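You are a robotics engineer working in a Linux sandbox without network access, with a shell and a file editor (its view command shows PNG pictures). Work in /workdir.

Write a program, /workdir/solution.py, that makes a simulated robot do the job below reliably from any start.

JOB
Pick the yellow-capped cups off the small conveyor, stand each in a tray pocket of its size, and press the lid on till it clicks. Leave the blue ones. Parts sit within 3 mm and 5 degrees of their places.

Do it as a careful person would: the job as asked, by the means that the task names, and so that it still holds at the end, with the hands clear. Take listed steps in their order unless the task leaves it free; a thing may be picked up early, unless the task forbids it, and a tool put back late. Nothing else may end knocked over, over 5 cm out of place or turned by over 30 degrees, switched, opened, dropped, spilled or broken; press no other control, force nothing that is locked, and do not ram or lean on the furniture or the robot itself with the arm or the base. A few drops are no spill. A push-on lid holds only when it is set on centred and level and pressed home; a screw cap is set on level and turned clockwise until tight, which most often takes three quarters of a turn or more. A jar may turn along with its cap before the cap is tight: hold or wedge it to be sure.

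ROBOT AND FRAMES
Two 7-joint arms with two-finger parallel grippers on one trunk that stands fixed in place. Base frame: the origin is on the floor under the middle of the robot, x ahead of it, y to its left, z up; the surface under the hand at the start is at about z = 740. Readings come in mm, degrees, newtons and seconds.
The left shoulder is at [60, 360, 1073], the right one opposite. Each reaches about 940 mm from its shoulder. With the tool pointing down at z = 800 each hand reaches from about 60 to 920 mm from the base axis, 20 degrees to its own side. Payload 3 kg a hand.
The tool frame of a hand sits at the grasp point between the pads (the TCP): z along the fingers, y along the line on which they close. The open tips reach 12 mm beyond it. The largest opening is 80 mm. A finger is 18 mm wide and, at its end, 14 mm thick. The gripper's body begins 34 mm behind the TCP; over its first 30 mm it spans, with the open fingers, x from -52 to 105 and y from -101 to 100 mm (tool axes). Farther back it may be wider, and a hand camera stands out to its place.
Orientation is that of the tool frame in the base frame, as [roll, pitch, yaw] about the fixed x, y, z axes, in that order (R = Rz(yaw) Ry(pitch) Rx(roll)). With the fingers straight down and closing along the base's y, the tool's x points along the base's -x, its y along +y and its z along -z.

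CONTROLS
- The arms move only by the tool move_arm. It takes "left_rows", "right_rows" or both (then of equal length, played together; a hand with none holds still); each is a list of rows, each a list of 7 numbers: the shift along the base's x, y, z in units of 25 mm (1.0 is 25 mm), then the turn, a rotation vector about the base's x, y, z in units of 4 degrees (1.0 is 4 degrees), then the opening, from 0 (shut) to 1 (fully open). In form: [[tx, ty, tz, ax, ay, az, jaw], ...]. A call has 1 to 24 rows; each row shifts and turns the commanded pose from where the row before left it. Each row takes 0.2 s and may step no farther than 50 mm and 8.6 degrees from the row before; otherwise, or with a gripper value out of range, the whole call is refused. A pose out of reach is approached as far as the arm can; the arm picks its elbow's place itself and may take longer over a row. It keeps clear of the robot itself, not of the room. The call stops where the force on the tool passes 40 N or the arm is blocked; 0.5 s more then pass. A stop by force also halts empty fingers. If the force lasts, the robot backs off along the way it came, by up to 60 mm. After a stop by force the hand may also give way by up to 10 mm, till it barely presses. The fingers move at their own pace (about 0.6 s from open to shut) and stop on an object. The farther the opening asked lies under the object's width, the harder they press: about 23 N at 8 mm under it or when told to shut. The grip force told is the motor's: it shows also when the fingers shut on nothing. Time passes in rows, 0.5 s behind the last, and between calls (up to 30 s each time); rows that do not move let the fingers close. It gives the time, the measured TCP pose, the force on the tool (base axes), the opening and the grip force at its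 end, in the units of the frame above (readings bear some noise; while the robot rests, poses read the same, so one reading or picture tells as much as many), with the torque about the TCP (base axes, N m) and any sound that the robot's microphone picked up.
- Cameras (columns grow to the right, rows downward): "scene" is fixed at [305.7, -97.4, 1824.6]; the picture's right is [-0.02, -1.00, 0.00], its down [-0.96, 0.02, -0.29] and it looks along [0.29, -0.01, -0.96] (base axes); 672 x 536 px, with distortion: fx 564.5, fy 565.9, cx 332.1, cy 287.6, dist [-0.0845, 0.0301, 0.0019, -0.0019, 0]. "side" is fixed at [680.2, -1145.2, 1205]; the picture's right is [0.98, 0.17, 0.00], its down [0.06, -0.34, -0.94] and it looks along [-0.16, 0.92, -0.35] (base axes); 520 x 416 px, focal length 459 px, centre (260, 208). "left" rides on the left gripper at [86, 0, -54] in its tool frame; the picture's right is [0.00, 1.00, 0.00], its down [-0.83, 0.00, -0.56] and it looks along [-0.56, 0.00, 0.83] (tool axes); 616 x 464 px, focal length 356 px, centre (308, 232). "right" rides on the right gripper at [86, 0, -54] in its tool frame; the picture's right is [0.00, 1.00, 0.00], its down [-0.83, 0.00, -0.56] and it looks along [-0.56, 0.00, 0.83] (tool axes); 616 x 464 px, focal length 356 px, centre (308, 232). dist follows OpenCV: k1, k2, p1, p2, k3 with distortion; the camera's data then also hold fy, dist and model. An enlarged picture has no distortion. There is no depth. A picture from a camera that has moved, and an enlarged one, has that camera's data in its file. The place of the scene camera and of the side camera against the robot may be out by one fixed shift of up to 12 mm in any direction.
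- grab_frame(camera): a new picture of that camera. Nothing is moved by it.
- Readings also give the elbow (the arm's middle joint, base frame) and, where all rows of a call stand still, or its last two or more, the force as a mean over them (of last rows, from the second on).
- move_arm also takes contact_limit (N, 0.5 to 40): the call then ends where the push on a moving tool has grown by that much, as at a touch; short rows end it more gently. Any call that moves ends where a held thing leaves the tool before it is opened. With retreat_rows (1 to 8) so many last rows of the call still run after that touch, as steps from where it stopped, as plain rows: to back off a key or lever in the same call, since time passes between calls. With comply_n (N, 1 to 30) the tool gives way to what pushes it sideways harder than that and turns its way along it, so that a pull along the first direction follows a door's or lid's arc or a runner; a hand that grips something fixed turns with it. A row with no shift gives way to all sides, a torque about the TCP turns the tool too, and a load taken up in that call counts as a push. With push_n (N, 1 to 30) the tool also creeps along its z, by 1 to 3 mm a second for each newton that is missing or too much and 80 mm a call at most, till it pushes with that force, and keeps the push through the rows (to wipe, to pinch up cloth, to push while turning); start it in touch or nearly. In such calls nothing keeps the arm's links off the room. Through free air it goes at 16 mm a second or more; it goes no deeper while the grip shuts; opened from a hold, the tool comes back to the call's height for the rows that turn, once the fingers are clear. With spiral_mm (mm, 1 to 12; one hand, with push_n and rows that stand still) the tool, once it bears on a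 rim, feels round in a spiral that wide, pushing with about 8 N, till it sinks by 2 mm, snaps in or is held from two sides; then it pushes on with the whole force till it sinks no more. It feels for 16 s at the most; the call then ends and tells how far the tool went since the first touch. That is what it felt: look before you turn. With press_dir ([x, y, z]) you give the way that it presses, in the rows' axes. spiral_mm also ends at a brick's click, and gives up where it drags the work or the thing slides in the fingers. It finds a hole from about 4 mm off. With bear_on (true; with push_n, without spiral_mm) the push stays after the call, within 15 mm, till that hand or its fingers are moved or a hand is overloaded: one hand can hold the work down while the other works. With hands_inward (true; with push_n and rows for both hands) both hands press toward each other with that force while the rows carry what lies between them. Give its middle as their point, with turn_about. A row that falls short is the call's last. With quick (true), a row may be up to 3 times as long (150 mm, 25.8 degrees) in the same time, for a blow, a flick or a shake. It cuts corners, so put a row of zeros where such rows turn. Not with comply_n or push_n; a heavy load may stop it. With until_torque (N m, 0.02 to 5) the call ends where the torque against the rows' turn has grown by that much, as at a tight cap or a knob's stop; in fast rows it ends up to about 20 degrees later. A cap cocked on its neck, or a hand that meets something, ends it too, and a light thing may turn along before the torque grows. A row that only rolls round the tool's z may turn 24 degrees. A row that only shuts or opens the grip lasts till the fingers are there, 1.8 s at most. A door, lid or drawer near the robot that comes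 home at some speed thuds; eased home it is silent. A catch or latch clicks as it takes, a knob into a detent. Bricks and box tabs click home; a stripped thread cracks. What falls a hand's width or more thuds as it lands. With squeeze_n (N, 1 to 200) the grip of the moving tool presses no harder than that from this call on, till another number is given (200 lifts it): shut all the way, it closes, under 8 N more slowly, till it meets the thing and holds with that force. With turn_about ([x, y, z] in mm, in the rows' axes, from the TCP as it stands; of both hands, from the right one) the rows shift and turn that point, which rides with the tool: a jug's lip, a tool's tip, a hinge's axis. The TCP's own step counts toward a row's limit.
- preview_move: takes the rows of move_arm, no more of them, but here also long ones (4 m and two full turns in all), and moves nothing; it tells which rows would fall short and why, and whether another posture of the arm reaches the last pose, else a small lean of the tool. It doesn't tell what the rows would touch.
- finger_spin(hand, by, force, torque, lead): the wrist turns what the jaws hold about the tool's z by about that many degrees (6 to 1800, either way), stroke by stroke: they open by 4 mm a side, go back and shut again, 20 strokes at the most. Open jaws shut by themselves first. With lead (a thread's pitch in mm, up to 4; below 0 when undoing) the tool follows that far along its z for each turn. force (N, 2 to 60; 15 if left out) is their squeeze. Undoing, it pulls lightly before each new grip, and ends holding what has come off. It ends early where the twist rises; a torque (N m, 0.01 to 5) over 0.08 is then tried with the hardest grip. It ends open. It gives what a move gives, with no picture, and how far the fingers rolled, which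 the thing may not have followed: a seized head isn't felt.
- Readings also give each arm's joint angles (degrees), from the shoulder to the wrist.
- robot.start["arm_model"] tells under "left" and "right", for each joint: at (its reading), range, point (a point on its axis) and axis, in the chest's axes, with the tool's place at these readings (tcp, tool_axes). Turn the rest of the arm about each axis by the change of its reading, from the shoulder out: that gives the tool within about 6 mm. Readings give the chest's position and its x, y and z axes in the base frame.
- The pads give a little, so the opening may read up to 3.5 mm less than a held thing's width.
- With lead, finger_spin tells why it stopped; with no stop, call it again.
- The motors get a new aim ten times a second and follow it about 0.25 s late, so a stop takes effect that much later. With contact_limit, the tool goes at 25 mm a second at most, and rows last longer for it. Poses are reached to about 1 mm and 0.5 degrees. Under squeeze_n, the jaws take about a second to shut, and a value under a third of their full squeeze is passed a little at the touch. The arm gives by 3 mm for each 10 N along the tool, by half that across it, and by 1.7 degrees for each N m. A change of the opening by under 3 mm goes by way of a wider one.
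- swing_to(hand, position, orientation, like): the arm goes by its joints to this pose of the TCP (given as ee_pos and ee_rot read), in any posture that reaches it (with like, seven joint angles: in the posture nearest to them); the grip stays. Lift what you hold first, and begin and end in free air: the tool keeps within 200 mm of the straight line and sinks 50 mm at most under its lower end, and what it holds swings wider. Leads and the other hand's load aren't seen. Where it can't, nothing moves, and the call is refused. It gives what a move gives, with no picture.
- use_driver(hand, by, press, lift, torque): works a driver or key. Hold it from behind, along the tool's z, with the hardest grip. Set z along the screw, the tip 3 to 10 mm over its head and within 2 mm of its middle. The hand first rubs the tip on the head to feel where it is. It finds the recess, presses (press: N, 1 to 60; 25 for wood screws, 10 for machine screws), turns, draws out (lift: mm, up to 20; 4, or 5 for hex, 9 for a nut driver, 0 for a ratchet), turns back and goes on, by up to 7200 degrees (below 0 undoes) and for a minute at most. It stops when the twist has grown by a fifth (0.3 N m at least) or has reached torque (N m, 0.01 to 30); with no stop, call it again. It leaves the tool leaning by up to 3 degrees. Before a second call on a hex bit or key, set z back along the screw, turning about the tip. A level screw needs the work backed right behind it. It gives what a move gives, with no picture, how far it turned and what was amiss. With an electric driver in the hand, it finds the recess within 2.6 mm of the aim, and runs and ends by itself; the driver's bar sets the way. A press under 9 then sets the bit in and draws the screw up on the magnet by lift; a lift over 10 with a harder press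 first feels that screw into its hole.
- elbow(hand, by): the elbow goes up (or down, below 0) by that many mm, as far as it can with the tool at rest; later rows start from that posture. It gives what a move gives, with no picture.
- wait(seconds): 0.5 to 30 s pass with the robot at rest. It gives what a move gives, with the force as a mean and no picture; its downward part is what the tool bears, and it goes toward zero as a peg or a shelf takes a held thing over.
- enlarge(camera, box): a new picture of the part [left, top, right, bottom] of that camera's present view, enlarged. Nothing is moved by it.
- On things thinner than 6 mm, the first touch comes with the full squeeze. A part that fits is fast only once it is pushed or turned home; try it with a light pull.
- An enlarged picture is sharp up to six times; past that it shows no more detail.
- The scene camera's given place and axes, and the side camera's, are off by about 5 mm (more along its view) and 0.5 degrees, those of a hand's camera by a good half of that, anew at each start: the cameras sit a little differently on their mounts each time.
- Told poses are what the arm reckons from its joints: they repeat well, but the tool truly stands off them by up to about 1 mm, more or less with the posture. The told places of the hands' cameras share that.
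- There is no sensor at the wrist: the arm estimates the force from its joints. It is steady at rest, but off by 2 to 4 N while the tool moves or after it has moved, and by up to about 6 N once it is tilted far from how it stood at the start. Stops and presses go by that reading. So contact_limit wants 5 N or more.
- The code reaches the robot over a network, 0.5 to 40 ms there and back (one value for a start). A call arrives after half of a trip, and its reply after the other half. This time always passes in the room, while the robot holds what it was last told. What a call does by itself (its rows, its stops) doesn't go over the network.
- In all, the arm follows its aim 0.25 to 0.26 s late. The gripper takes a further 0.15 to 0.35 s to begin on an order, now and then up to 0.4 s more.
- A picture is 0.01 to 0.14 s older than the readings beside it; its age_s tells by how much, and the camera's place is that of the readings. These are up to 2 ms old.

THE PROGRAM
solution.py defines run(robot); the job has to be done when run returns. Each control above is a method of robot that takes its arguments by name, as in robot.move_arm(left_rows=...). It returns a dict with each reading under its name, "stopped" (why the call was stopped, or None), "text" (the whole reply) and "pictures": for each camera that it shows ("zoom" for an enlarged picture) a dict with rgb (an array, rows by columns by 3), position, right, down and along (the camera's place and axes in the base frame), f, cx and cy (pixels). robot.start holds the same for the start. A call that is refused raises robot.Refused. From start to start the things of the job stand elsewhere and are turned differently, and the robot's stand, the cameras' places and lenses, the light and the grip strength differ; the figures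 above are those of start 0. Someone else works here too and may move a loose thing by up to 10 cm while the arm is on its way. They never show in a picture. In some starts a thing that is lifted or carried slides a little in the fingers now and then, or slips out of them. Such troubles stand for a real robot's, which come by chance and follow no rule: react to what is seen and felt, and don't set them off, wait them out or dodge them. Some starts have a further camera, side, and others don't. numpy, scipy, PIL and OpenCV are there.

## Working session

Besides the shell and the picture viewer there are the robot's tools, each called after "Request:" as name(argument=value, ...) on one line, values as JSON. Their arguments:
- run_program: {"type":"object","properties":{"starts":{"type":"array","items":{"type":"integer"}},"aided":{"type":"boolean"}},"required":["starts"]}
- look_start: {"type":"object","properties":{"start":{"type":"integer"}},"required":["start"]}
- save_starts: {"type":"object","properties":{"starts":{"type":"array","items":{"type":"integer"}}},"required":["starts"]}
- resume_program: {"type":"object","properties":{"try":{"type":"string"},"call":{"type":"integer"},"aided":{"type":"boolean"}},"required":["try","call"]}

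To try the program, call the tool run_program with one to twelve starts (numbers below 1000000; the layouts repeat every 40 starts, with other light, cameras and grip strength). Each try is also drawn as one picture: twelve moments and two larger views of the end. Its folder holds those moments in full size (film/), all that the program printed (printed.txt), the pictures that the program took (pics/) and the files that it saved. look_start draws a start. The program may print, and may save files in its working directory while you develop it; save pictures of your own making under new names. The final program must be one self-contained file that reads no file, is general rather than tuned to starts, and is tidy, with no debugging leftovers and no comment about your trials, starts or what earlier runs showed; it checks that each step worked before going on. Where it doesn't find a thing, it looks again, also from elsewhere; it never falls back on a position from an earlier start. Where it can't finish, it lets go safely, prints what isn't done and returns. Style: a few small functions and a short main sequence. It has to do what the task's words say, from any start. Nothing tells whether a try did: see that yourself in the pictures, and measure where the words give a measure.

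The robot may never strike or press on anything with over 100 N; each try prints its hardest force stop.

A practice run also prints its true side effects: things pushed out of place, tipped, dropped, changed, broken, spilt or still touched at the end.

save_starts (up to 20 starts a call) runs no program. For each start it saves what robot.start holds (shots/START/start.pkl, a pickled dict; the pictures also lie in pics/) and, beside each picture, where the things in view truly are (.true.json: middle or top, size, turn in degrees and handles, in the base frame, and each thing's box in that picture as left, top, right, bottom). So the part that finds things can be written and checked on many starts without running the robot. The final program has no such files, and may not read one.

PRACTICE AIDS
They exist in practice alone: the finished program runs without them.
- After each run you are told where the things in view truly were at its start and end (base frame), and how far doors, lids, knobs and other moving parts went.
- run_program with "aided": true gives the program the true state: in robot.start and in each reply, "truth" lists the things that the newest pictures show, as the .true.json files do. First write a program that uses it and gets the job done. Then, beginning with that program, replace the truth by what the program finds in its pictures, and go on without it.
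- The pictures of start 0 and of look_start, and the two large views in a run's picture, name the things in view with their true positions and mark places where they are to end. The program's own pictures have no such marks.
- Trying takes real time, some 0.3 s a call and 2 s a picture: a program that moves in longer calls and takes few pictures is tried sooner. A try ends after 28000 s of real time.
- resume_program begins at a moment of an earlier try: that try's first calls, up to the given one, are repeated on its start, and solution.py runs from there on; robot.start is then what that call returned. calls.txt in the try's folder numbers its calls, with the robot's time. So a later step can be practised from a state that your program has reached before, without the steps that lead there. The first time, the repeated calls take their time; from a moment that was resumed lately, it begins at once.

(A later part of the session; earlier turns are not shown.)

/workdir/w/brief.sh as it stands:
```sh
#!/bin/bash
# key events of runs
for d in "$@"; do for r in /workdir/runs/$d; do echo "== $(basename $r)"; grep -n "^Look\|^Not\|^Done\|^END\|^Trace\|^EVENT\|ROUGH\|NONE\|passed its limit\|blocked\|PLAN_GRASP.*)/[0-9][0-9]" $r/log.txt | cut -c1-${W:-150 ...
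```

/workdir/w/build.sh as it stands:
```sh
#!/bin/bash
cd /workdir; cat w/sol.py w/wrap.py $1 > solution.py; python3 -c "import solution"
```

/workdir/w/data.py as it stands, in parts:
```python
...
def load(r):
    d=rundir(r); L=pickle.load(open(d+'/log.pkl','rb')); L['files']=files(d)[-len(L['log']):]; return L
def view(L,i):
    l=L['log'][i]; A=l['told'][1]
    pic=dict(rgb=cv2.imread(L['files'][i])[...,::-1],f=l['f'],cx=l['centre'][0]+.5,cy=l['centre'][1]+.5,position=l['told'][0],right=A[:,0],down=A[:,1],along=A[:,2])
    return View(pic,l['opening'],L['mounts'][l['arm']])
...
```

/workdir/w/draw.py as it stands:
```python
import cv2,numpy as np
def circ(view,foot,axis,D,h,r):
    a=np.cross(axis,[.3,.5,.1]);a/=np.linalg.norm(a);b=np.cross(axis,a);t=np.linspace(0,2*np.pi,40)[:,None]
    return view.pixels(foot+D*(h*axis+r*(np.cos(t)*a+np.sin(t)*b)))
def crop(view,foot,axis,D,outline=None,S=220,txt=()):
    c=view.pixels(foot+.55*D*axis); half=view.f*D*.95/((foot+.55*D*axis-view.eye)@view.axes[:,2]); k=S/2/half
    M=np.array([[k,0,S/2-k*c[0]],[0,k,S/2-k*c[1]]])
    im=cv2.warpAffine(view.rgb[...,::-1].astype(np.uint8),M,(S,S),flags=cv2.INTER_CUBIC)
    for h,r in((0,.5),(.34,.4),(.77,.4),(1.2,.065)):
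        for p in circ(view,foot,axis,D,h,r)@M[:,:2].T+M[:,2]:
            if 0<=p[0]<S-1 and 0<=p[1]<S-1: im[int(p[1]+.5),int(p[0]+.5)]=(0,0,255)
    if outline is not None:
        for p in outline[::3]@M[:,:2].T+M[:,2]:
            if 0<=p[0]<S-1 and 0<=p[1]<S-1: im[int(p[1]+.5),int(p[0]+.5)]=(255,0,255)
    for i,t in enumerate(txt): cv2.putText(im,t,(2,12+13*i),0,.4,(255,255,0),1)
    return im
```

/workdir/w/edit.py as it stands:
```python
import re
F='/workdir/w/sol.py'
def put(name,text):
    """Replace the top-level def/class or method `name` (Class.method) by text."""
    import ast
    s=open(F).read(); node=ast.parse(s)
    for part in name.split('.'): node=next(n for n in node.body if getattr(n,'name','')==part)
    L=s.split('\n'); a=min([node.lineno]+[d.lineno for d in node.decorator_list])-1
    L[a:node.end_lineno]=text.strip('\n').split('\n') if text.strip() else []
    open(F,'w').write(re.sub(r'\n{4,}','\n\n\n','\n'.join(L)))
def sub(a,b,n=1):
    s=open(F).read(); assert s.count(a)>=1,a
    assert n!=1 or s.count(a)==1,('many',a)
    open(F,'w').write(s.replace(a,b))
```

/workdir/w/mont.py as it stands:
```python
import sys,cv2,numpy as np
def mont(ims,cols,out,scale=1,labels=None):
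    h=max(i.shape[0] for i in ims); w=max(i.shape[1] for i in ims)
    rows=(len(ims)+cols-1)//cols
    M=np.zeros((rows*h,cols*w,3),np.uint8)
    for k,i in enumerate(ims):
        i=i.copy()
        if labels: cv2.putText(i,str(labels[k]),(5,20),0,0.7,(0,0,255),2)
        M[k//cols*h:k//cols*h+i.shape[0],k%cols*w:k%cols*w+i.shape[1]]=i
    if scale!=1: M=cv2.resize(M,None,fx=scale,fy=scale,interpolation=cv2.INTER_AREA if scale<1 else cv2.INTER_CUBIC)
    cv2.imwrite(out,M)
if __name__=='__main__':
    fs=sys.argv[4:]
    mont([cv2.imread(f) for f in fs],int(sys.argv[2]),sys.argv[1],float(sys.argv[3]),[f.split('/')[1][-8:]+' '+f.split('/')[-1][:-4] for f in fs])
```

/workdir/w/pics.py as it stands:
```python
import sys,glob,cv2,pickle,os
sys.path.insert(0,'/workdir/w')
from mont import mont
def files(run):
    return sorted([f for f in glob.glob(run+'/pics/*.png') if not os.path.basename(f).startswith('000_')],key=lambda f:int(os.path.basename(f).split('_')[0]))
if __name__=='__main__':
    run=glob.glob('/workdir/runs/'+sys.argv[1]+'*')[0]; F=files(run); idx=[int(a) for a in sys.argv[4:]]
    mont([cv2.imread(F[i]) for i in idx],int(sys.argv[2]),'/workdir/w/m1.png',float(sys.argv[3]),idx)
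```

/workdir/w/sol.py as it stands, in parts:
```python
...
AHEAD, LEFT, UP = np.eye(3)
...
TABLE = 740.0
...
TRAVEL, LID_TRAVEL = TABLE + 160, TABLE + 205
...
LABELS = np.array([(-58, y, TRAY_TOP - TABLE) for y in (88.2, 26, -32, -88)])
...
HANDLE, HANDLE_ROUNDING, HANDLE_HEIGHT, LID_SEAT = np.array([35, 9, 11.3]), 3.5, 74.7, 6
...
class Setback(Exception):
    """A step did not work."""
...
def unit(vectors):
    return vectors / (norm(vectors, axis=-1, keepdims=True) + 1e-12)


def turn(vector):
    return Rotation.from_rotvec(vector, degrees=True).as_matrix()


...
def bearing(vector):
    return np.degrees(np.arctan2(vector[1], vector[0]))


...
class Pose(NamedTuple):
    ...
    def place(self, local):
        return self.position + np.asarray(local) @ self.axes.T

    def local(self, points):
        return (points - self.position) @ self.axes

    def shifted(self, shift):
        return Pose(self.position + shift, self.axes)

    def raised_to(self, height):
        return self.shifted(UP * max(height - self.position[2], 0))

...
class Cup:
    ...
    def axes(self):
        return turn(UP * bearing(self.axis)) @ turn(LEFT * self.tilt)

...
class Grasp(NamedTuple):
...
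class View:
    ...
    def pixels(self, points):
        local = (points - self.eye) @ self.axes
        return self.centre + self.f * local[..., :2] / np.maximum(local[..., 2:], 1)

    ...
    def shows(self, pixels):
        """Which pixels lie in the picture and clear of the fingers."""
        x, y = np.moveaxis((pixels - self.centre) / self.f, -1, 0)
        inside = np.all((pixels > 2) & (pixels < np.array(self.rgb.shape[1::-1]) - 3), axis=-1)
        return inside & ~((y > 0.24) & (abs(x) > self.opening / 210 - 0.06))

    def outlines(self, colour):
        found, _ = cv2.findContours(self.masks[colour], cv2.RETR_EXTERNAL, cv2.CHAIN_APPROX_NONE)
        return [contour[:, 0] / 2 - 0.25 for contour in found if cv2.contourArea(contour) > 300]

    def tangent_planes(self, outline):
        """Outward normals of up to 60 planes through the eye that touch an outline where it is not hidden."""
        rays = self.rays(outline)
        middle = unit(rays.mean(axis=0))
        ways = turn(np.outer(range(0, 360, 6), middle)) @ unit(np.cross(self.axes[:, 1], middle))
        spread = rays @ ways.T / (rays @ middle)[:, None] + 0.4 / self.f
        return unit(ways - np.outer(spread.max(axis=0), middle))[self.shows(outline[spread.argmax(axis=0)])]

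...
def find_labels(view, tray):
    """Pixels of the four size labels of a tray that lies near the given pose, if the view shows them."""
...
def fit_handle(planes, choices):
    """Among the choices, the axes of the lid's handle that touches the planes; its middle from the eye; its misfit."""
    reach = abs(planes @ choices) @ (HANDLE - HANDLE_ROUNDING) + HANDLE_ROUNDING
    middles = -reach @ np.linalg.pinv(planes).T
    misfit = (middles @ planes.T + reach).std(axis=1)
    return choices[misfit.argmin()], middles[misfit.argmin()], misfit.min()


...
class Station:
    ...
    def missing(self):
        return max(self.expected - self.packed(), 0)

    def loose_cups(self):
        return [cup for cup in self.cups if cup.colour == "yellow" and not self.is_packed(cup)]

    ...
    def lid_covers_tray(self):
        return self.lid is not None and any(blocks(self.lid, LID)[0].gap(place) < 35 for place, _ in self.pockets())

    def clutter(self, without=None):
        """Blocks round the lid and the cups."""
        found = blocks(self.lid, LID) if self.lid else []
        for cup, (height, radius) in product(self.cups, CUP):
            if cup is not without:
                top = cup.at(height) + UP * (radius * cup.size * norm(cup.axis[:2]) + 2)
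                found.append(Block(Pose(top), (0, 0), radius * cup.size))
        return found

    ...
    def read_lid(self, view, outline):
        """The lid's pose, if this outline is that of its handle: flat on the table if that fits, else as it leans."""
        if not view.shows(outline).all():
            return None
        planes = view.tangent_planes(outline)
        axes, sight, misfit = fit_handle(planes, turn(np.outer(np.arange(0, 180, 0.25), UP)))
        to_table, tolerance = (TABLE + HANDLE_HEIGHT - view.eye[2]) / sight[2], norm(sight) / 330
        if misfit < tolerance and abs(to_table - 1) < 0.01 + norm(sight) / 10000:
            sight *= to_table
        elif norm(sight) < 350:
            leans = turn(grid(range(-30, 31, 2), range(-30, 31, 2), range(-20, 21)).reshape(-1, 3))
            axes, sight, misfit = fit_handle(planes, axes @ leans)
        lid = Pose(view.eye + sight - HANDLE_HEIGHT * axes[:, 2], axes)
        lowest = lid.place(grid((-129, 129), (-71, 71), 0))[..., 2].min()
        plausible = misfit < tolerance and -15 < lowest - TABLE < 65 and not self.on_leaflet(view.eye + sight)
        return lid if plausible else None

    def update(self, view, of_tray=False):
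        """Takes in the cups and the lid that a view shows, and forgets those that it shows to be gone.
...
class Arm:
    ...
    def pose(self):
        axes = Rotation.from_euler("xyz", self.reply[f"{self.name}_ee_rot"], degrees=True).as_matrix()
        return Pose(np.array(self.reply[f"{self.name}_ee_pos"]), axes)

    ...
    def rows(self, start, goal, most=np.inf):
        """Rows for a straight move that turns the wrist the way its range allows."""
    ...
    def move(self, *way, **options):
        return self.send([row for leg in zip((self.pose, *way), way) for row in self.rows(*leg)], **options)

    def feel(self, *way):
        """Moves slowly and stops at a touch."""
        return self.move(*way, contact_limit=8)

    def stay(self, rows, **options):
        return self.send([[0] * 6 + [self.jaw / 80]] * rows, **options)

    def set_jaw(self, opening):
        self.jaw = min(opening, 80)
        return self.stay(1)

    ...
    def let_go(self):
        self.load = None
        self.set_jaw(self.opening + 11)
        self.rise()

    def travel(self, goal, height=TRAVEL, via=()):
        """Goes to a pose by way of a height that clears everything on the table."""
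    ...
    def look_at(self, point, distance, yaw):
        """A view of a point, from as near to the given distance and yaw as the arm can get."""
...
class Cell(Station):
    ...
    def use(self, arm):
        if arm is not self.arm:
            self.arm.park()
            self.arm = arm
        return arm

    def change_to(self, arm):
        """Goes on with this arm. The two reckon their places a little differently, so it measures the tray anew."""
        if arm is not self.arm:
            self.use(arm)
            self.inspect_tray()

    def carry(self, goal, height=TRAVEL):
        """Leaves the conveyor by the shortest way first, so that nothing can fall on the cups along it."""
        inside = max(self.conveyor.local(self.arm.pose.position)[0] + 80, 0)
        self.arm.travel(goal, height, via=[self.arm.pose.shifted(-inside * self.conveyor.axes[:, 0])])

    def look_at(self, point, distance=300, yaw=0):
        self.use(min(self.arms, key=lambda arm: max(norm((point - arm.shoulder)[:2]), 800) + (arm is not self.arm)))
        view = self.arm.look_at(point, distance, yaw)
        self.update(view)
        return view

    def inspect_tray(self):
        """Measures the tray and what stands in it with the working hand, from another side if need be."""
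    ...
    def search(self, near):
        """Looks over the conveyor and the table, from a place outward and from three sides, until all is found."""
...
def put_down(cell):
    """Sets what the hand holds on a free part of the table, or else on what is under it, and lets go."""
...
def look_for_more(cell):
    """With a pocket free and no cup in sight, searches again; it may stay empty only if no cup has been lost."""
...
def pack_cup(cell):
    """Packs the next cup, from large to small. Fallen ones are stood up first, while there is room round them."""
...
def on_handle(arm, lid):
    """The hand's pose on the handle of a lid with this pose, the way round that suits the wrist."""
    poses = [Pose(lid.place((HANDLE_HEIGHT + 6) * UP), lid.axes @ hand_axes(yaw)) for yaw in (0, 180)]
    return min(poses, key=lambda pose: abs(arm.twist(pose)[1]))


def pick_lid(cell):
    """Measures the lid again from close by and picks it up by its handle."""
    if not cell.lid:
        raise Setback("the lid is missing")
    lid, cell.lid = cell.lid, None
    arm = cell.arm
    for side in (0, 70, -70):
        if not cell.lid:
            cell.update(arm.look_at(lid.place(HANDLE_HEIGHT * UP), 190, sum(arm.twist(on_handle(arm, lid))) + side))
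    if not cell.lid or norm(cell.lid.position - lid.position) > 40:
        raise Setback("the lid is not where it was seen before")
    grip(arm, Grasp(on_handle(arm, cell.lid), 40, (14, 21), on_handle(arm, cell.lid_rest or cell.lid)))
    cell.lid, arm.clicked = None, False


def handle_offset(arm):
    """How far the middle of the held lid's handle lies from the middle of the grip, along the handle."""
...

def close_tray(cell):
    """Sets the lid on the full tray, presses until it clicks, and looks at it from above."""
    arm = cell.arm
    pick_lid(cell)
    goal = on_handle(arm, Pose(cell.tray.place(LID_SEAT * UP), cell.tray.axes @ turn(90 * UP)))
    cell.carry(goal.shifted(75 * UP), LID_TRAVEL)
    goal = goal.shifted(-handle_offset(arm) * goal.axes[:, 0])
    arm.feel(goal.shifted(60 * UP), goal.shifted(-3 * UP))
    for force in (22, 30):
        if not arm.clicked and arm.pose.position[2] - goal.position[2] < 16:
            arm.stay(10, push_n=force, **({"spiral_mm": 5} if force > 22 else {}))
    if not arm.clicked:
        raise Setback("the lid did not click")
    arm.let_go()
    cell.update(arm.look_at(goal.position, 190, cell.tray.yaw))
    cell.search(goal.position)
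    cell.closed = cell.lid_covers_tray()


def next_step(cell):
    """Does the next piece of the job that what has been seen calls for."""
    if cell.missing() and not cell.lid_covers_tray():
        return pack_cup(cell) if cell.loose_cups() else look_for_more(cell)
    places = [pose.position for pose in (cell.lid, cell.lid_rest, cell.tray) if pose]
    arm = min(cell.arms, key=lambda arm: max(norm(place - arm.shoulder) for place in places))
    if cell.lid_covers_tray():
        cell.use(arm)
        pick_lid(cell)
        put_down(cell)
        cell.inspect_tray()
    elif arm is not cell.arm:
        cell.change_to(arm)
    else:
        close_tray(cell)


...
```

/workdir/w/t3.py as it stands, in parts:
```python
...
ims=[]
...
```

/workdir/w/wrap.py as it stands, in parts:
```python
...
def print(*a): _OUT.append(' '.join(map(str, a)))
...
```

View /workdir/w/m1.png

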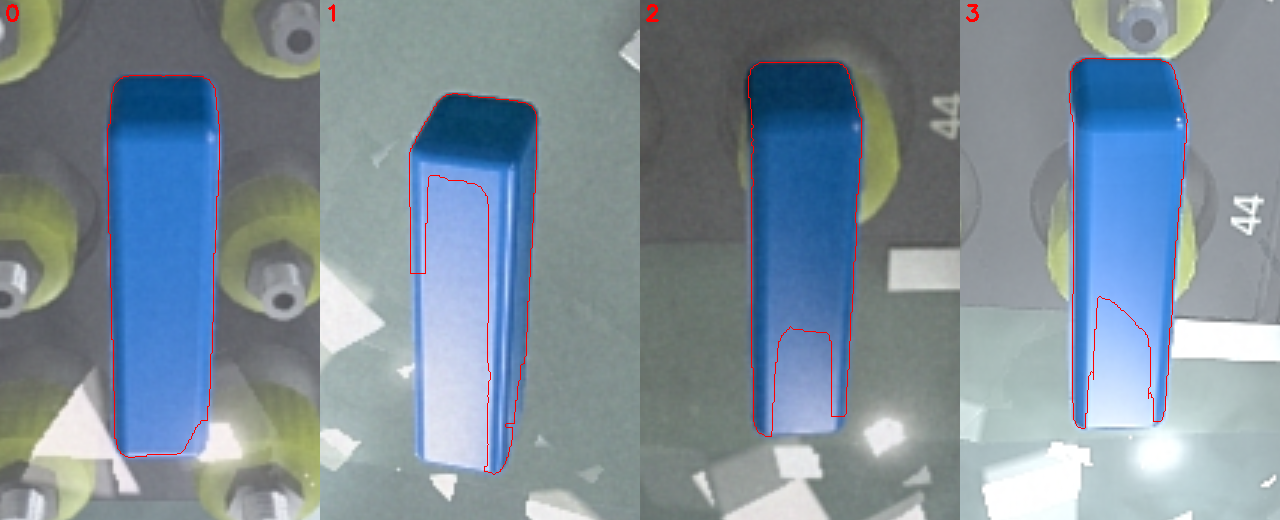

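```bash
cd /workdir; export OMP_NUM_THREADS=1; cat > w/t12.py <<'EOF'
from data import *
import os
from multiprocessing import Pool
def one(d):
    out=[]
    n,s=os.path.basename(d).split('_start')
    if int(n)<12 or not os.path.exists(d+'/log.pkl'): return out
    L=load(f'{int(n)}.{s}')
    if not L['tray']: return out
    for i,l in enumerate(L['log']):
        T=[t for t in l['truth'] or [] if 'lid' in t['name']]
        if l['tag']=='handle_offset':
            v=view(L,i); hand=Pose(*l['pose'])
            o=max(v.outlines('blue'),key=len); P=v.tangent_planes(o); _,sg,m=fit_handle(P,hand.axes[None])
            out.append((n,s,i,l['tag'],len(P),m,hand.local(v.eye+sg),hand.local(np.array(T[0]['centre'])+31.7*UP)[0] if T else 99)); continue
        if not T or l['opening']<38 or T[0]['centre'][2]>784.5: continue
        t=T[0]; v=view(L,i)
        for o in v.outlines('blue'):
            if norm(v.pixels(np.array(t['centre'])+31*UP)-o.mean(0))>30 or not v.shows(o).all(): continue
            P=v.tangent_planes(o)
            a,sg,m=fit_handle(P, turn(np.outer(np.arange(0,180,.25),UP)))
            k=(TABLE+HANDLE_HEIGHT-v.eye[2])/sg[2]
            out.append((n,s,i,l['tag'],norm(sg),m,np.r_[(v.eye+k*sg-t['centre'])[:2],(bearing(a[:,0])-t['yaw']+90)%180-90],k))
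    return out
R=sum(Pool(6).map(one,sorted(glob.glob('/workdir/runs/0[12]*'))),[])
H=[r for r in R if r[3]=='handle_offset']; R=[r for r in R if r[3]!='handle_offset']
for a,b in((0,215),(215,280),(280,360),(360,450),(450,550),(550,1000)):
    m=np.array([r[5] for r in R if a<=r[4]<b]); print(a,b,len(m),np.percentile(m,[10,50,80,90,97,100]) if len(m) else '')
for r in R:
    if r[4]<300 and r[5]>.16: print(*r[:4],'%.0f %.2f'%r[4:6],r[6],'%.3f'%r[7])
print('held')
for r in H: print(*r[:3],r[4],'%.2f'%r[5],r[6],'%.1f'%r[7])
EOF
python3 w/t12.py
```

```text
0 215 56 [0.06 0.09 0.16 0.26 0.78 1.69]
215 280 34 [0.08 0.1  0.13 0.15 0.16 0.18]
280 360 21 [0.1  0.12 0.14 0.16 0.78 1.71]
360 450 77 [0.11 0.14 0.18 0.38 0.79 0.85]
450 550 6 [0.13 0.15 0.18 0.2  0.22 0.22]
550 1000 0 
012 6 54 pick_lid 186 0.37 [ 0.83  0.08 -0.75] 0.991
012 6 57 pick_lid 186 0.36 [ 1.04 -0.42 -1.  ] 0.995
012 8 54 pick_lid 188 0.19 [-0.82 -0.3   0.25] 0.999
013 11 54 pick_lid 185 0.22 [-0.07  1.59  0.  ] 0.999
013 19 60 pick_lid 203 1.52 [ 0.06 -2.26  3.25] 0.957
013 19 64 pick_lid 196 0.18 [ 1.82 -0.27  0.25] 0.997
013 9 54 pick_lid 189 0.24 [ 0.42  0.98 -0.25] 1.002
014 17 40 pick_lid 187 0.30 [ 0.65 -0.21 -1.  ] 0.991
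014 20 40 pick_lid 199 1.69 [-0.48 -2.08  5.  ] 0.952
015 23 203 search 262 0.16 [ 1.1  -0.3   0.75] 1.015
015 23 307 search 238 0.16 [ 0.88 -0.42 -0.25] 1.011
020 28 52 pick_lid 193 0.27 [0.31 2.15 0.75] 0.996
020 28 58 pick_lid 193 0.22 [2.8  1.61 1.25] 1.002
021 62 48 recover 259 0.18 [ 0.55  0.97 -0.25] 1.008
held
012 6 58 29 0.07 [ 0.97 -0.54  3.56] 0.3
012 7 56 28 0.04 [1.3  0.18 2.63] 0.4
012 8 59 32 0.07 [-1.04  1.43  3.  ] -1.4
013 10 59 31 0.08 [-1.06  2.45  6.74] -0.4
013 11 55 31 0.10 [0.25 0.3  5.4 ] 1.7
013 12 58 28 0.05 [0.05 0.59 6.56] -0.5
013 13 55 31 0.07 [ 1.47 -0.56  6.21] 0.3
013 19 65 31 0.06 [-1.37 -1.26  9.72] -1.2
013 9 55 28 0.06 [1.07 0.31 5.03] 0.8
014 14 42 33 0.07 [ 1.8  -0.88  5.21] 1.1
014 15 47 32 0.06 [ 0.16 -0.36  5.55] -0.9
014 16 41 31 0.08 [ 1.44 -0.04  5.06] 0.6
014 17 41 31 0.09 [-0.06 -0.81  5.79] 0.3
014 18 41 30 0.07 [-0.41 -0.01  6.49] 0.2
014 20 42 32 0.06 [-0.01  0.1   5.71] 0.4
015 24 68 29 0.05 [-2.68  1.34  6.02] -2.9
016 21 37 32 0.07 [-0.06  1.2   5.33] 0.4
020 25 66 32 0.05 [0.46 0.11 5.68] -2.2
020 26 65 31 0.08 [-0.25  0.43  6.09] -0.2
020 27 62 32 0.07 [-0.11  0.11  6.73] -0.4
020 28 59 31 0.05 [-2.49 -0.36  6.22] -2.0
020 29 56 29 0.07 [ 1.26 -0.2   5.17] 2.1
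021 40 87 32 0.09 [0.47 0.48 5.36] 0.1
021 43 67 32 0.08 [0.06 0.93 5.59] -0.1
021 59 66 32 0.08 [1.4  0.7  5.29] 0.2
021 61 58 31 0.05 [ 0.57 -1.17  5.65] -1.3
021 62 51 31 0.07 [-1.27  0.46  5.03] -0.9
021 63 77 28 0.05 [1.18 1.17 4.79] -0.1
```

```bash
cd /workdir/w; cat > e2.py <<'EOF'
from edit import *
sub('''            axes, sight, misfit = fit_handle(planes, axes @ leans)
''','''            axes, sight, misfit = fit_handle(planes, axes @ leans)
            tolerance /= 2  # an outline that glare has eaten into would give a false lean
''')
sub('''    def clutter(self, without=None):
''','''    def lid_seat(self):
        return Pose(self.tray.place(LID_SEAT * UP), self.tray.axes @ turn(90 * UP))

    def lid_in_place(self):
        """Whether the lid lies centred and level on the tray."""
        seat, handle = self.lid_seat(), HANDLE_HEIGHT * UP
        return (self.lid is not None and norm(self.lid.place(handle) - seat.place(handle)) < 6
                and abs(np.diag(seat.axes.T @ self.lid.axes)).min() > np.cos(np.radians(3.5)))

    def clutter(self, without=None):
''')
put('grip','''
def grip(arm, grasp, lift=True):
    """Lowers the open fingers round a thing, shuts them and lifts it; sets it back if the grip is not sound."""
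    across, arm.jaw = grasp.pose.axes[:, 1], grasp.opening
    clear = grasp.pose.shifted(30 * unit(UP - across[2] * across))
    arm.travel(clear.raised_to(TRAVEL))
    touched = arm.feel(clear, grasp.pose) and norm(arm.pose.position - grasp.pose.position) > 3
    if not touched and not arm.set_jaw(0) and grasp.widths[0] < arm.opening < grasp.widths[1]:
        arm.load = grasp.load
        if lift:
            arm.move(clear)
        if arm.opening > grasp.widths[0]:
            return
        arm.feel(grasp.pose)
    arm.load = None
    arm.set_jaw(grasp.opening)
    arm.move(arm.pose.shifted(clear.position - grasp.pose.position))
    raise Setback("the hand met something on the way down" if touched else "the grip did not hold")
''')
sub('''def pick_lid(cell):
''','''def grip_lid(cell, lift):
    arm = cell.arm
    grip(arm, Grasp(on_handle(arm, cell.lid), 40, (14, 21), on_handle(arm, cell.lid_rest or cell.lid)), lift)
    cell.lid = None


def pick_lid(cell):
''')
sub('''    grip(arm, Grasp(on_handle(arm, cell.lid), 40, (14, 21), on_handle(arm, cell.lid_rest or cell.lid)))
    cell.lid, arm.clicked = None, False
''','''    grip_lid(cell, lift=True)
    arm.clicked = False
''')
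put('close_tray','''
def set_lid_on(cell):
    """Brings the lid down on the tray, unless it has fallen into place, and keeps hold of it."""
    arm, goal = cell.arm, on_handle(cell.arm, cell.lid_seat())
    if not cell.lid_in_place():
        pick_lid(cell)
        cell.carry(goal.shifted(75 * UP), LID_TRAVEL)
        goal = goal.shifted(-handle_offset(arm) * goal.axes[:, 0])
        arm.feel(goal.shifted(60 * UP), goal.shifted(-3 * UP))
    elif not arm.clicked:
        grip_lid(cell, lift=False)


def close_tray(cell):
    """Sets the lid on the full tray, presses until it clicks, and looks at it from above."""
    arm, home = cell.arm, on_handle(cell.arm, cell.lid_seat()).position
    set_lid_on(cell)
    for press in ({"push_n": 22}, {"push_n": 30, "spiral_mm": 5}):
        if not arm.clicked and arm.pose.position[2] - home[2] < 16:
            arm.stay(10, **press)
    if not arm.clicked:
        raise Setback("the lid did not click")
    arm.let_go()
    cell.update(arm.look_at(home, 190, cell.tray.yaw))
    cell.search(home)
    cell.closed = cell.lid_covers_tray()
''')
put('next_step','''
def next_step(cell):
    """Does the next piece of the job that what has been seen calls for."""
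    if cell.missing() and not cell.lid_covers_tray():
        return pack_cup(cell) if cell.loose_cups() else look_for_more(cell)
    if cell.lid_in_place() and not cell.missing():
        return close_tray(cell)
    places = [pose.position for pose in (cell.lid, cell.lid_rest, cell.tray) if pose]
    arm = min(cell.arms, key=lambda arm: max(norm(place - arm.shoulder) for place in places))
    if cell.lid_covers_tray():
        return uncover_tray(cell, arm)
    return close_tray(cell) if arm is cell.arm else cell.change_to(arm)
''')
sub('''def next_step(cell):
''','''def uncover_tray(cell, arm):
    cell.use(arm)
    pick_lid(cell)
    put_down(cell)
    cell.inspect_tray()


def next_step(cell):
''')
EOF
python3 e2.py; cat > drop2.py <<'EOF'

# ======== development: lets the lid fall while it is lowered on the tray ========
_send = Arm.send
_D = dict(lid=1)
def _send2(s, rows, **k):
    if isinstance(s.load, Pose) and 'contact_limit' in k and _D['lid']:
        rng = np.random.default_rng(int(s.robot.start['pictures']['scene']['rgb'][::50, ::50].sum()))
        _D['lid'] = 0; rows = [list(r) for r in rows]; f = rng.uniform(0, 0.9)
        for r in rows[1:]: r[2] *= f
        rows += [[0] * 6 + [(s.opening + 10) / 80]] * 3
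        print('EVENT test drop lid', f)
        s.load = None; _send(s, rows); raise Setback('what the hand held has slipped out')
    return _send(s, rows, **k)
Arm.send = _send2
EOF
cd ..; awk 'length>120{print FILENAME": "FNR": "length}' w/sol.py; export OMP_NUM_THREADS=1; w/build.sh w/drop2.py; sed -n 364,376p runs/021_start43/log.txt | cut -c1-260
```

```text
  #307 t471 r 1  [424.8, 123.5, 820.8] [179.8, 0.2, -19.4] F [-1.4, -0.8, 0.2] op 17.8  
  #308 t472 r 1  [423.6, 124.3, 850.0] [-179.8, -0.2, -19.4] F [1.6, -0.8, -3.6] op 17.8  
  #309 t475 r 15  [566.0, -172.1, 902.5] [-179.9, -0.1, -89.8] F [0.6, 0.0, -2.1] op 17.8  
  #310 PIC 67 handle_offset
  #311 t479 r 3 {'contact_limit': 8} [565.5, -171.6, 828.4] [-179.9, 0.3, -90.3] F [-1.5, 0.1, -1.8] op 17.8 stopped in row 3 (right hand): the force on the tool changed by as much as was asked; the  
  #312 t480 r 10 {'push_n': 22} [565.7, -171.1, 827.0] [-180.0, 0.2, -90.3] F [-0.8, -1.0, -3.1] op 17.8 stopped in row 4 (right hand): the force on the tool passed its limit at 40 N (the reading snap
  #313 t482 r 1  [566.1, -171.1, 827.0] [-180.0, 0.3, -90.3] F [-0.9, -0.2, 1.2] op 28.7  
  #314 t483 r 2  [565.8, -171.0, 899.8] [-179.9, 0.2, -90.3] F [0.3, -0.5, -1.2] op 28.7  
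  #315 t486 r 12  [546.0, -171.2, 931.5] [179.8, 0.1, -179.9] F [-0.9, -0.9, -1.7] op 79.9  
  #316 PIC 68 close_tray
   seen b28(745,-165,818) | loose 0 missing 0 lid [ 565.3 -171.2  746.2] 90.0
Done: the cups are packed and the lid has clicked.
  #317 t490 r 13  [329.5, -619.9, 1031.9] [179.7, 0.0, 180.0] F [-0.1, -0.5, -0.5] op 79.9  
```

Request:
run_program(starts=[41,42,44,45], aided=true)

```text
start 41: the program ran to its end; ended at 190 s after 99 calls; force stops 0; side effects: none; picture: runs/022_start41/film.png
truly, at the start (base frame, mm): large yellow-capped cup middle [758.0, 272.0, 828.0], turned -91.0 degrees; large yellow-capped cup middle [729.0, -190.0, 828.0], turned -53.0 degrees; medium yellow-capped cup middle [756.0, 206.0, 823.0], turned -15.0 degrees; medium yellow-capped cup middle [761.0, 72.0, 823.0], turned 20.0 degrees; medium yellow-capped cup middle [742.0, -1.0, 823.0], turned 79.0 degrees; medium yellow-capped cup middle [761.0, -335.0, 823.0], turned 72.0 degrees; small yellow-capped cup middle [708.0, -122.0, 819.0], turned -47.0 degrees; small yellow-capped cup middle [766.0, -125.0, 819.0], turned 163.0 degrees; clear lid middle [541.0, 185.0, 783.0], turned -173.0 degrees; small blue-capped cup middle [747.0, -65.0, 819.0], turned -70.0 degrees; large blue-capped cup middle [757.0, -260.0, 828.0], turned -50.0 degrees; black pocket tray middle [565.0, -70.0, 749.0], turned -90.0 degrees; medium blue-capped cup middle [749.0, 130.0, 823.0], turned -90.0 degrees; cup kit leaflet middle [934.0, 4.0, 873.0], turned -84.0 degrees
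truly, at the end (base frame, mm): large yellow-capped cup middle [758.0, 272.0, 828.0], turned -91.0 degrees; large yellow-capped cup middle [729.0, -190.0, 828.0], turned -53.0 degrees; medium yellow-capped cup middle [756.0, 206.0, 823.0], turned -15.0 degrees; medium yellow-capped cup middle [761.0, 72.0, 823.0], turned 20.0 degrees; medium yellow-capped cup middle [742.0, -1.0, 823.0], turned 79.0 degrees; medium yellow-capped cup middle [761.0, -335.0, 823.0], turned 72.0 degrees; small yellow-capped cup middle [708.0, -122.0, 819.0], turned -47.0 degrees; small yellow-capped cup middle [766.0, -125.0, 819.0], turned 163.0 degrees; clear lid middle [541.0, 185.0, 783.0], turned -173.0 degrees; scrap tray middle [570.0, -760.0, 757.0], turned -90.0 degrees
Not done: the conveyor is missing. The lid is not pressed on. Cups still to pack: 8.
END t 190.3 calls 99 pics 42

start 42: the program ran to its end; ended at 381 s after 226 calls; force stops 0; side effects: none; picture: runs/022_start42/film.png
truly, at the start (base frame, mm): large yellow-capped cup middle [747.0, 144.0, 828.0], turned -7.0 degrees; large yellow-capped cup middle [729.0, -240.0, 828.0], turned -53.0 degrees; medium yellow-capped cup middle [737.0, -55.0, 823.0], turned -106.0 degrees; medium yellow-capped cup middle [720.0, 10.0, 823.0], turned 149.0 degrees; medium yellow-capped cup middle [746.0, -175.0, 823.0], turned 62.0 degrees; medium yellow-capped cup middle [791.0, -472.0, 826.0], turned -149.0 degrees; small yellow-capped cup middle [787.0, 2.0, 821.0], turned -1.0 degrees; small yellow-capped cup middle [726.0, -424.0, 819.0], turned 0.0 degrees; clear lid middle [531.0, 259.0, 783.0], turned -131.0 degrees; small blue-capped cup middle [747.0, -115.0, 819.0], turned -70.0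 degrees; large blue-capped cup middle [757.0, -310.0, 828.0], turned -50.0 degrees; black pocket tray middle [565.0, -120.0, 749.0], turned -90.0 degrees; cup kit leaflet middle [928.0, -110.0, 873.0], turned -90.0 degrees; medium blue-capped cup middle [749.0, 80.0, 823.0], turned -90.0 degrees
truly, at the end (base frame, mm): large yellow-capped cup middle [540.0, -32.0, 776.0], turned -7.0 degrees; large yellow-capped cup middle [600.0, -31.0, 776.0], turned -53.0 degrees; medium yellow-capped cup middle [599.0, -151.0, 771.0], turned -106.0 degrees; medium yellow-capped cup middle [540.0, -151.0, 771.0], turned 141.0 degrees; medium yellow-capped cup middle [540.0, -94.0, 771.0], turned 105.0 degrees; medium yellow-capped cup middle [599.0, -93.0, 771.0], turned -179.0 degrees; small yellow-capped cup middle [598.0, -207.0, 767.0], turned 10.0 degrees; small yellow-capped cup middle [539.0, -208.0, 767.0], turned 1.0 degrees; clear lid middle [565.0, -120.0, 789.0], turned -90.0 degrees; scrap tray middle [570.0, -810.0, 757.0], turned -90.0 degrees
Done: the cups are packed and the lid has clicked.
END t 380.8 calls 226 pics 46

start 44: the program ran to its end; ended at 338 s after 215 calls; force stops 0; side effects: none; picture: runs/022_start44/film.png
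truly, at the start (base frame, mm): large yellow-capped cup middle [755.0, 167.0, 828.0], turned -88.0 degrees; large yellow-capped cup middle [729.0, -290.0, 828.0], turned -53.0 degrees; medium yellow-capped cup middle [753.0, 105.0, 823.0], turned 24.0 degrees; medium yellow-capped cup middle [717.0, -88.0, 823.0], turned 71.0 degrees; medium yellow-capped cup middle [759.0, -225.0, 823.0], turned 58.0 degrees; medium yellow-capped cup middle [749.0, -432.0, 823.0], turned -121.0 degrees; small yellow-capped cup middle [772.0, -103.0, 819.0], turned -122.0 degrees; small yellow-capped cup middle [715.0, -538.0, 819.0], turned -95.0 degrees; clear lid middle [525.0, 121.0, 783.0], turned 178.0 degrees; black pocket tray middle [565.0, -170.0, 749.0], turned -90.0 degrees; small blue-capped cup middle [747.0, -165.0, 819.0], turned -70.0 degrees; medium blue-capped cup middle [749.0, 30.0, 823.0], turned -90.0 degrees; large blue-capped cup middle [757.0, -360.0, 828.0], turned -50.0 degrees
truly, at the end (base frame, mm): large yellow-capped cup middle [537.0, -83.0, 776.0], turned -103.0 degrees; large yellow-capped cup middle [599.0, -81.0, 776.0], turned -53.0 degrees; medium yellow-capped cup middle [538.0, -202.0, 771.0], turned 26.0 degrees; medium yellow-capped cup middle [598.0, -201.0, 771.0], turned 70.0 degrees; medium yellow-capped cup middle [598.0, -143.0, 771.0], turned 28.0 degrees; medium yellow-capped cup middle [538.0, -145.0, 771.0], turned -35.0 degrees; small yellow-capped cup middle [539.0, -258.0, 767.0], turned -92.0 degrees; small yellow-capped cup middle [599.0, -257.0, 767.0], turned -114.0 degrees; clear lid middle [564.0, -170.0, 789.0], turned 90.0 degrees; scrap tray middle [570.0, -860.0, 757.0], turned -90.0 degrees
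Done: the cups are packed and the lid has clicked.
END t 337.7 calls 215 pics 44

start 45: the program ran to its end; ended at 429 s after 260 calls; force stops 0; side effects: none; picture: runs/022_start45/film.png
truly, at the start (base frame, mm): large yellow-capped cup middle [801.0, 172.0, 828.0], turned 36.0 degrees; large yellow-capped cup middle [779.0, -240.0, 828.0], turned -53.0 degrees; medium yellow-capped cup middle [796.0, 17.0, 823.0], turned -115.0 degrees; medium yellow-capped cup middle [779.0, -49.0, 823.0], turned 66.0 degrees; medium yellow-capped cup middle [809.0, -175.0, 823.0], turned 58.0 degrees; medium yellow-capped cup middle [771.0, -438.0, 823.0], turned 101.0 degrees; small yellow-capped cup middle [751.0, -159.0, 821.0], turned 67.0 degrees; small yellow-capped cup middle [832.0, -386.0, 820.0], turned 162.0 degrees; clear lid middle [525.0, 187.0, 783.0], turned -174.0 degrees; large blue-capped cup middle [807.0, -310.0, 828.0], turned -50.0 degrees; medium blue-capped cup middle [799.0, 80.0, 823.0], turned -90.0 degrees; small blue-capped cup middle [797.0, -115.0, 819.0], turned -70.0 degrees; black pocket tray middle [615.0, -120.0, 749.0], turned -90.0 degrees; cup kit leaflet middle [979.0, -169.0, 873.0], turned -88.0 degrees
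truly, at the end (base frame, mm): large yellow-capped cup middle [589.0, -30.0, 776.0], turned 36.0 degrees; large yellow-capped cup middle [647.0, -31.0, 776.0], turned -52.0 degrees; medium yellow-capped cup middle [648.0, -150.0, 771.0], turned -125.0 degrees; medium yellow-capped cup middle [588.0, -151.0, 771.0], turned 76.0 degrees; medium yellow-capped cup middle [648.0, -92.0, 771.0], turned 28.0 degrees; medium yellow-capped cup middle [588.0, -93.0, 771.0], turned 156.0 degrees; small yellow-capped cup middle [649.0, -207.0, 767.0], turned 63.0 degrees; small yellow-capped cup middle [588.0, -206.0, 767.0], turned 146.0 degrees; clear lid middle [614.0, -119.0, 789.0], turned -89.0 degrees; scrap tray middle [620.0, -810.0, 757.0], turned -90.0 degrees
Done: the cups are packed and the lid has clicked.
END t 429.4 calls 260 pics 53
```

```bash
cd /workdir; export OMP_NUM_THREADS=1; grep -v "^  #" runs/022_start41/log.txt | cut -c1-200; w/brief.sh '022_start4[245]'; python3 w/pics.py 022_start41 3 0.7 0 1 2 3 4 5
```

```text
FIND_FIXTURE [565.2 -69.6 740. ] 1.00 (4.2s)
FIT_TRAY [565.9 -71.8 740. ] -0.11 [1.36, 0.32, 0.69, -0.49, -0.55, 0.14] (0.1s)
FIT_TRAY [579.2 -82.9 740. ] -11.16 [33.07, 9.44, 11.49, -0.01, -6.43, 9.07] (0.1s)
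Looking again: the conveyor is missing.
FIND_FIXTURE [567.9 -72.4 740. ] 0.75 (4.6s)
FIT_TRAY [566.2 -71.3 740. ] -0.31 [1.81, 1.14, 0.39, -0.37, -0.72, 0.32] (0.1s)
Looking again: the tray's labels are missing from the view.
FIND_FIXTURE [563.4 -71.7 740. ] -0.50 (4.6s)
FIT_TRAY [566.  -71.5 740. ] -0.22 [-0.27, -0.44, 0.34, -0.69, -0.32, 0.2] (0.1s)
FIT_TRAY [579.6 -73.7 740. ] 2.04 [3.77, -5.73, 8.8, -1.31, -1.0, 9.15] (0.1s)
Not done: the conveyor is missing. The lid is not pressed on. Cups still to pack: 8.
END t 190.3 calls 99 pics 42
== 022_start42
163:PLAN_GRASP y36(794,-471,825)/10 az 179 right yaw -1 lean 0 at [-0.  -0.   3.2] op 40 [true medium y d=[2.4 0.7 0.4] tilt 9 yaw -149.0] (0.7s)
237:EVENT test drop lid 0.5249307680480298
238:EVENT moved clear lid [566.0, -120.0, 864.0] [564.0, -119.0, 790.0] tilt 0 t 352.6
240:Looking again: what the hand held has slipped out.
256:Done: the cups are packed and the lid has clicked.
258:END t 380.8 calls 226 pics 46
== 022_start44
224:EVENT test drop lid 0.3073265213924267
225:EVENT moved clear lid [564.0, -170.0, 865.0] [565.0, -170.0, 790.0] tilt 0 t 311.6
227:Looking again: what the hand held has slipped out.
243:Done: the cups are packed and the lid has clicked.
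245:END t 337.7 calls 215 pics 44
== 022_start45
176:PLAN_GRASP y28(747,-157,821)/11 az -5 right yaw -5 lean 0 at [-0.  -0.   7.6] op 33 [true small ye d=[-3.5  1.7  1.6] tilt 10 yaw 67.0] (0.6s)
180:PLAN_GRASP y28(750,-158,820)/12 az 3 right yaw 3 lean 0 at [ 0.  -0.   7.6] op 33 [true small ye d=[-0.6  0.7  0.2] tilt 10 yaw 67.0] (0.7s)
219:PLAN_GRASP y28(643,-202,771)/15 az -31 right yaw -31 lean 0 at [ 0.  -0.   7.6] op 33 [true small ye d=[-4.9  3.4  5.7] tilt 0 yaw 63.0] (1.0s)
248:EVENT test drop lid 0.2660232281329407
249:EVENT moved clear lid [615.0, -118.0, 864.0] [613.0, -119.0, 790.0] tilt 0 t 359.9
251:Looking again: what the hand held has slipped out.
295:Done: the cups are packed and the lid has clicked.
297:END t 429.4 calls 260 pics 53
```

View /workdir/w/m1.png

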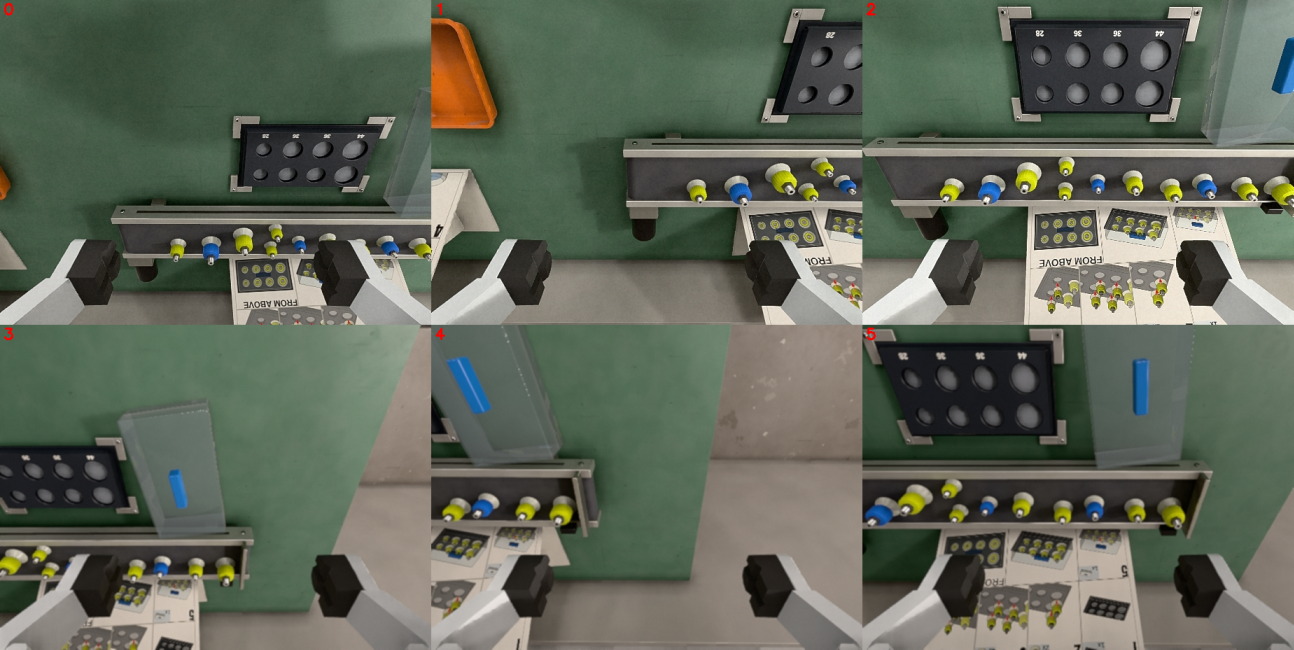

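```bash
cd /workdir; export OMP_NUM_THREADS=1; sed -n 1,40p runs/022_start41/log.txt | cut -c1-200; cat > w/t13.py <<'EOF'
from data import *
L=load('22.41'); L['mounts']={k:np.zeros(6) for k in L['mounts']}
tray=Pose(np.array([565.9,-71.8,740]),turn(UP*-.11)); ims=[]
for i in (10,11,12,13):
    v=view(L,i); p=find_labels(v,tray); q=v.pixels(tray.place(LABELS)); print(i,None if p is None else (p-q).ravel())
    im=np.ascontiguousarray(np.uint8(v.rgb[...,::-1]))
    for a in q: cv2.circle(im,np.int32(a),3,(0,0,255),-1)
    for a in ([] if p is None else p): cv2.circle(im,np.int32(a),6,(0,255,255),1)
    ims.append(im)
mont(ims,2,'/workdir/w/m1.png',1,[10,11,12,13])
EOF
python3 w/t13.py
```

```text
  #1 t2 l 9  [329.1, 620.4, 1032.4] [-179.9, 0.1, 179.7] F [0.0, -0.7, 0.9] op 79.9  
  #2 t5 r 7  [375.3, -249.9, 1117.5] [180.0, 0.0, -180.0] F [1.2, -1.5, 0.9] op 79.9  
  #3 PIC 0 survey
  #4 t7 r 7  [544.2, -429.1, 1118.4] [179.9, -0.1, -180.0] F [0.6, 1.5, 1.3] op 79.9  
  #5 PIC 1 survey
  #6 t10 r 9  [545.2, -100.5, 1116.8] [180.0, 0.0, -180.0] F [0.4, 0.7, 0.4] op 79.9  
  #7 PIC 2 survey
  #8 t14 r 15  [329.3, -619.1, 1033.0] [179.8, 0.0, 180.0] F [0.6, 0.1, 2.0] op 79.9  
  #9 t17 l 10  [375.0, 250.3, 1117.1] [179.7, 0.1, -179.9] F [0.2, 0.3, -0.1] op 79.9  
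  #10 PIC 3 survey
  #11 t20 l 7  [545.4, 429.6, 1119.0] [-179.8, -0.2, -179.7] F [0.7, 0.0, -0.1] op 79.9  
  #12 PIC 4 survey
  #13 t23 l 9  [545.1, 102.0, 1116.6] [180.0, -0.2, 180.0] F [0.2, -0.9, 0.8] op 79.9  
  #14 PIC 5 survey
FIND_FIXTURE [565.2 -69.6 740. ] 1.00 (4.2s)
  #15 t30 l 8  [461.2, -89.4, 902.3] [180.0, 0.2, -159.0] F [-0.6, 0.0, -0.5] op 79.9  
  #16 PIC 6 survey
  #17 t32 l 9  [424.6, 23.7, 1019.8] [-179.8, 0.1, 130.7] F [1.2, -0.9, -0.4] op 79.9  
  #18 PIC 7 survey
  #19 t34 l 7  [515.2, -24.6, 903.1] [180.0, -0.4, 81.2] F [0.0, -0.9, 0.0] op 79.9  
  #20 PIC 8 survey
  #21 t38 l 13  [552.9, -88.9, 903.0] [179.9, 0.3, -19.1] F [0.2, 0.0, -0.3] op 79.9  
  #22 PIC 9 survey
FIT_TRAY [565.9 -71.8 740. ] -0.11 [1.36, 0.32, 0.69, -0.49, -0.55, 0.14] (0.1s)
  #23 t44 l 24  [338.8, 593.2, 1028.0] [-179.8, 0.0, 172.2] F [0.2, -1.5, 0.5] op 79.9  
  #24 t45 l 1  [330.5, 621.2, 1033.6] [-179.9, 0.0, 179.8] F [0.8, -0.1, 0.0] op 79.9  
  #25 t49 r 16  [467.3, -47.6, 903.4] [-179.6, 0.0, 147.7] F [-0.3, 0.0, 2.9] op 79.9  
  #26 PIC 10 survey
  #27 t51 r 9  [408.3, -150.6, 1018.9] [-179.9, 0.3, -142.3] F [1.7, 0.8, 1.8] op 79.9  
  #28 PIC 11 survey
  #29 t53 r 7  [506.1, -121.8, 903.2] [179.8, 0.0, -92.3] F [1.4, -0.5, 1.3] op 79.9  
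  #30 PIC 12 survey
  #31 t56 r 13  [554.7, -67.4, 903.6] [179.9, -0.2, 7.5] F [2.5, 0.1, 2.4] op 79.9  
  #32 PIC 13 survey
FIT_TRAY [579.2 -82.9 740. ] -11.16 [33.07, 9.44, 11.49, -0.01, -6.43, 9.07] (0.1s)
Looking again: the conveyor is missing.
  #33 t65 r 24  [329.0, -619.5, 1033.0] [-179.9, 0.0, 180.0] F [-0.6, -0.3, 1.4] op 79.9  
  #34 t65 l 1  [330.0, 620.4, 1031.9] [180.0, 0.0, -179.8] F [0.5, 0.6, 0.9] op 79.9  
  #35 t68 r 9  [382.4, -302.3, 1117.8] [-179.9, 0.2, -165.1] F [1.0, -1.4, 3.0] op 79.9  
  #36 PIC 14 survey
10 [ 3.55  2.23  2.06  2.79  0.95  3.16 -0.1   3.4 ]
11 [0.93 2.62 0.71 2.54 0.38 2.23 0.05 1.88]
12 [-26.97  -1.54 -30.58  -2.84 -35.31  -3.11 -42.84  -4.18]
13 [  3.15 -30.94   8.84 -29.21  11.56 -28.65  15.98 -25.77]
```

View /workdir/w/m1.png

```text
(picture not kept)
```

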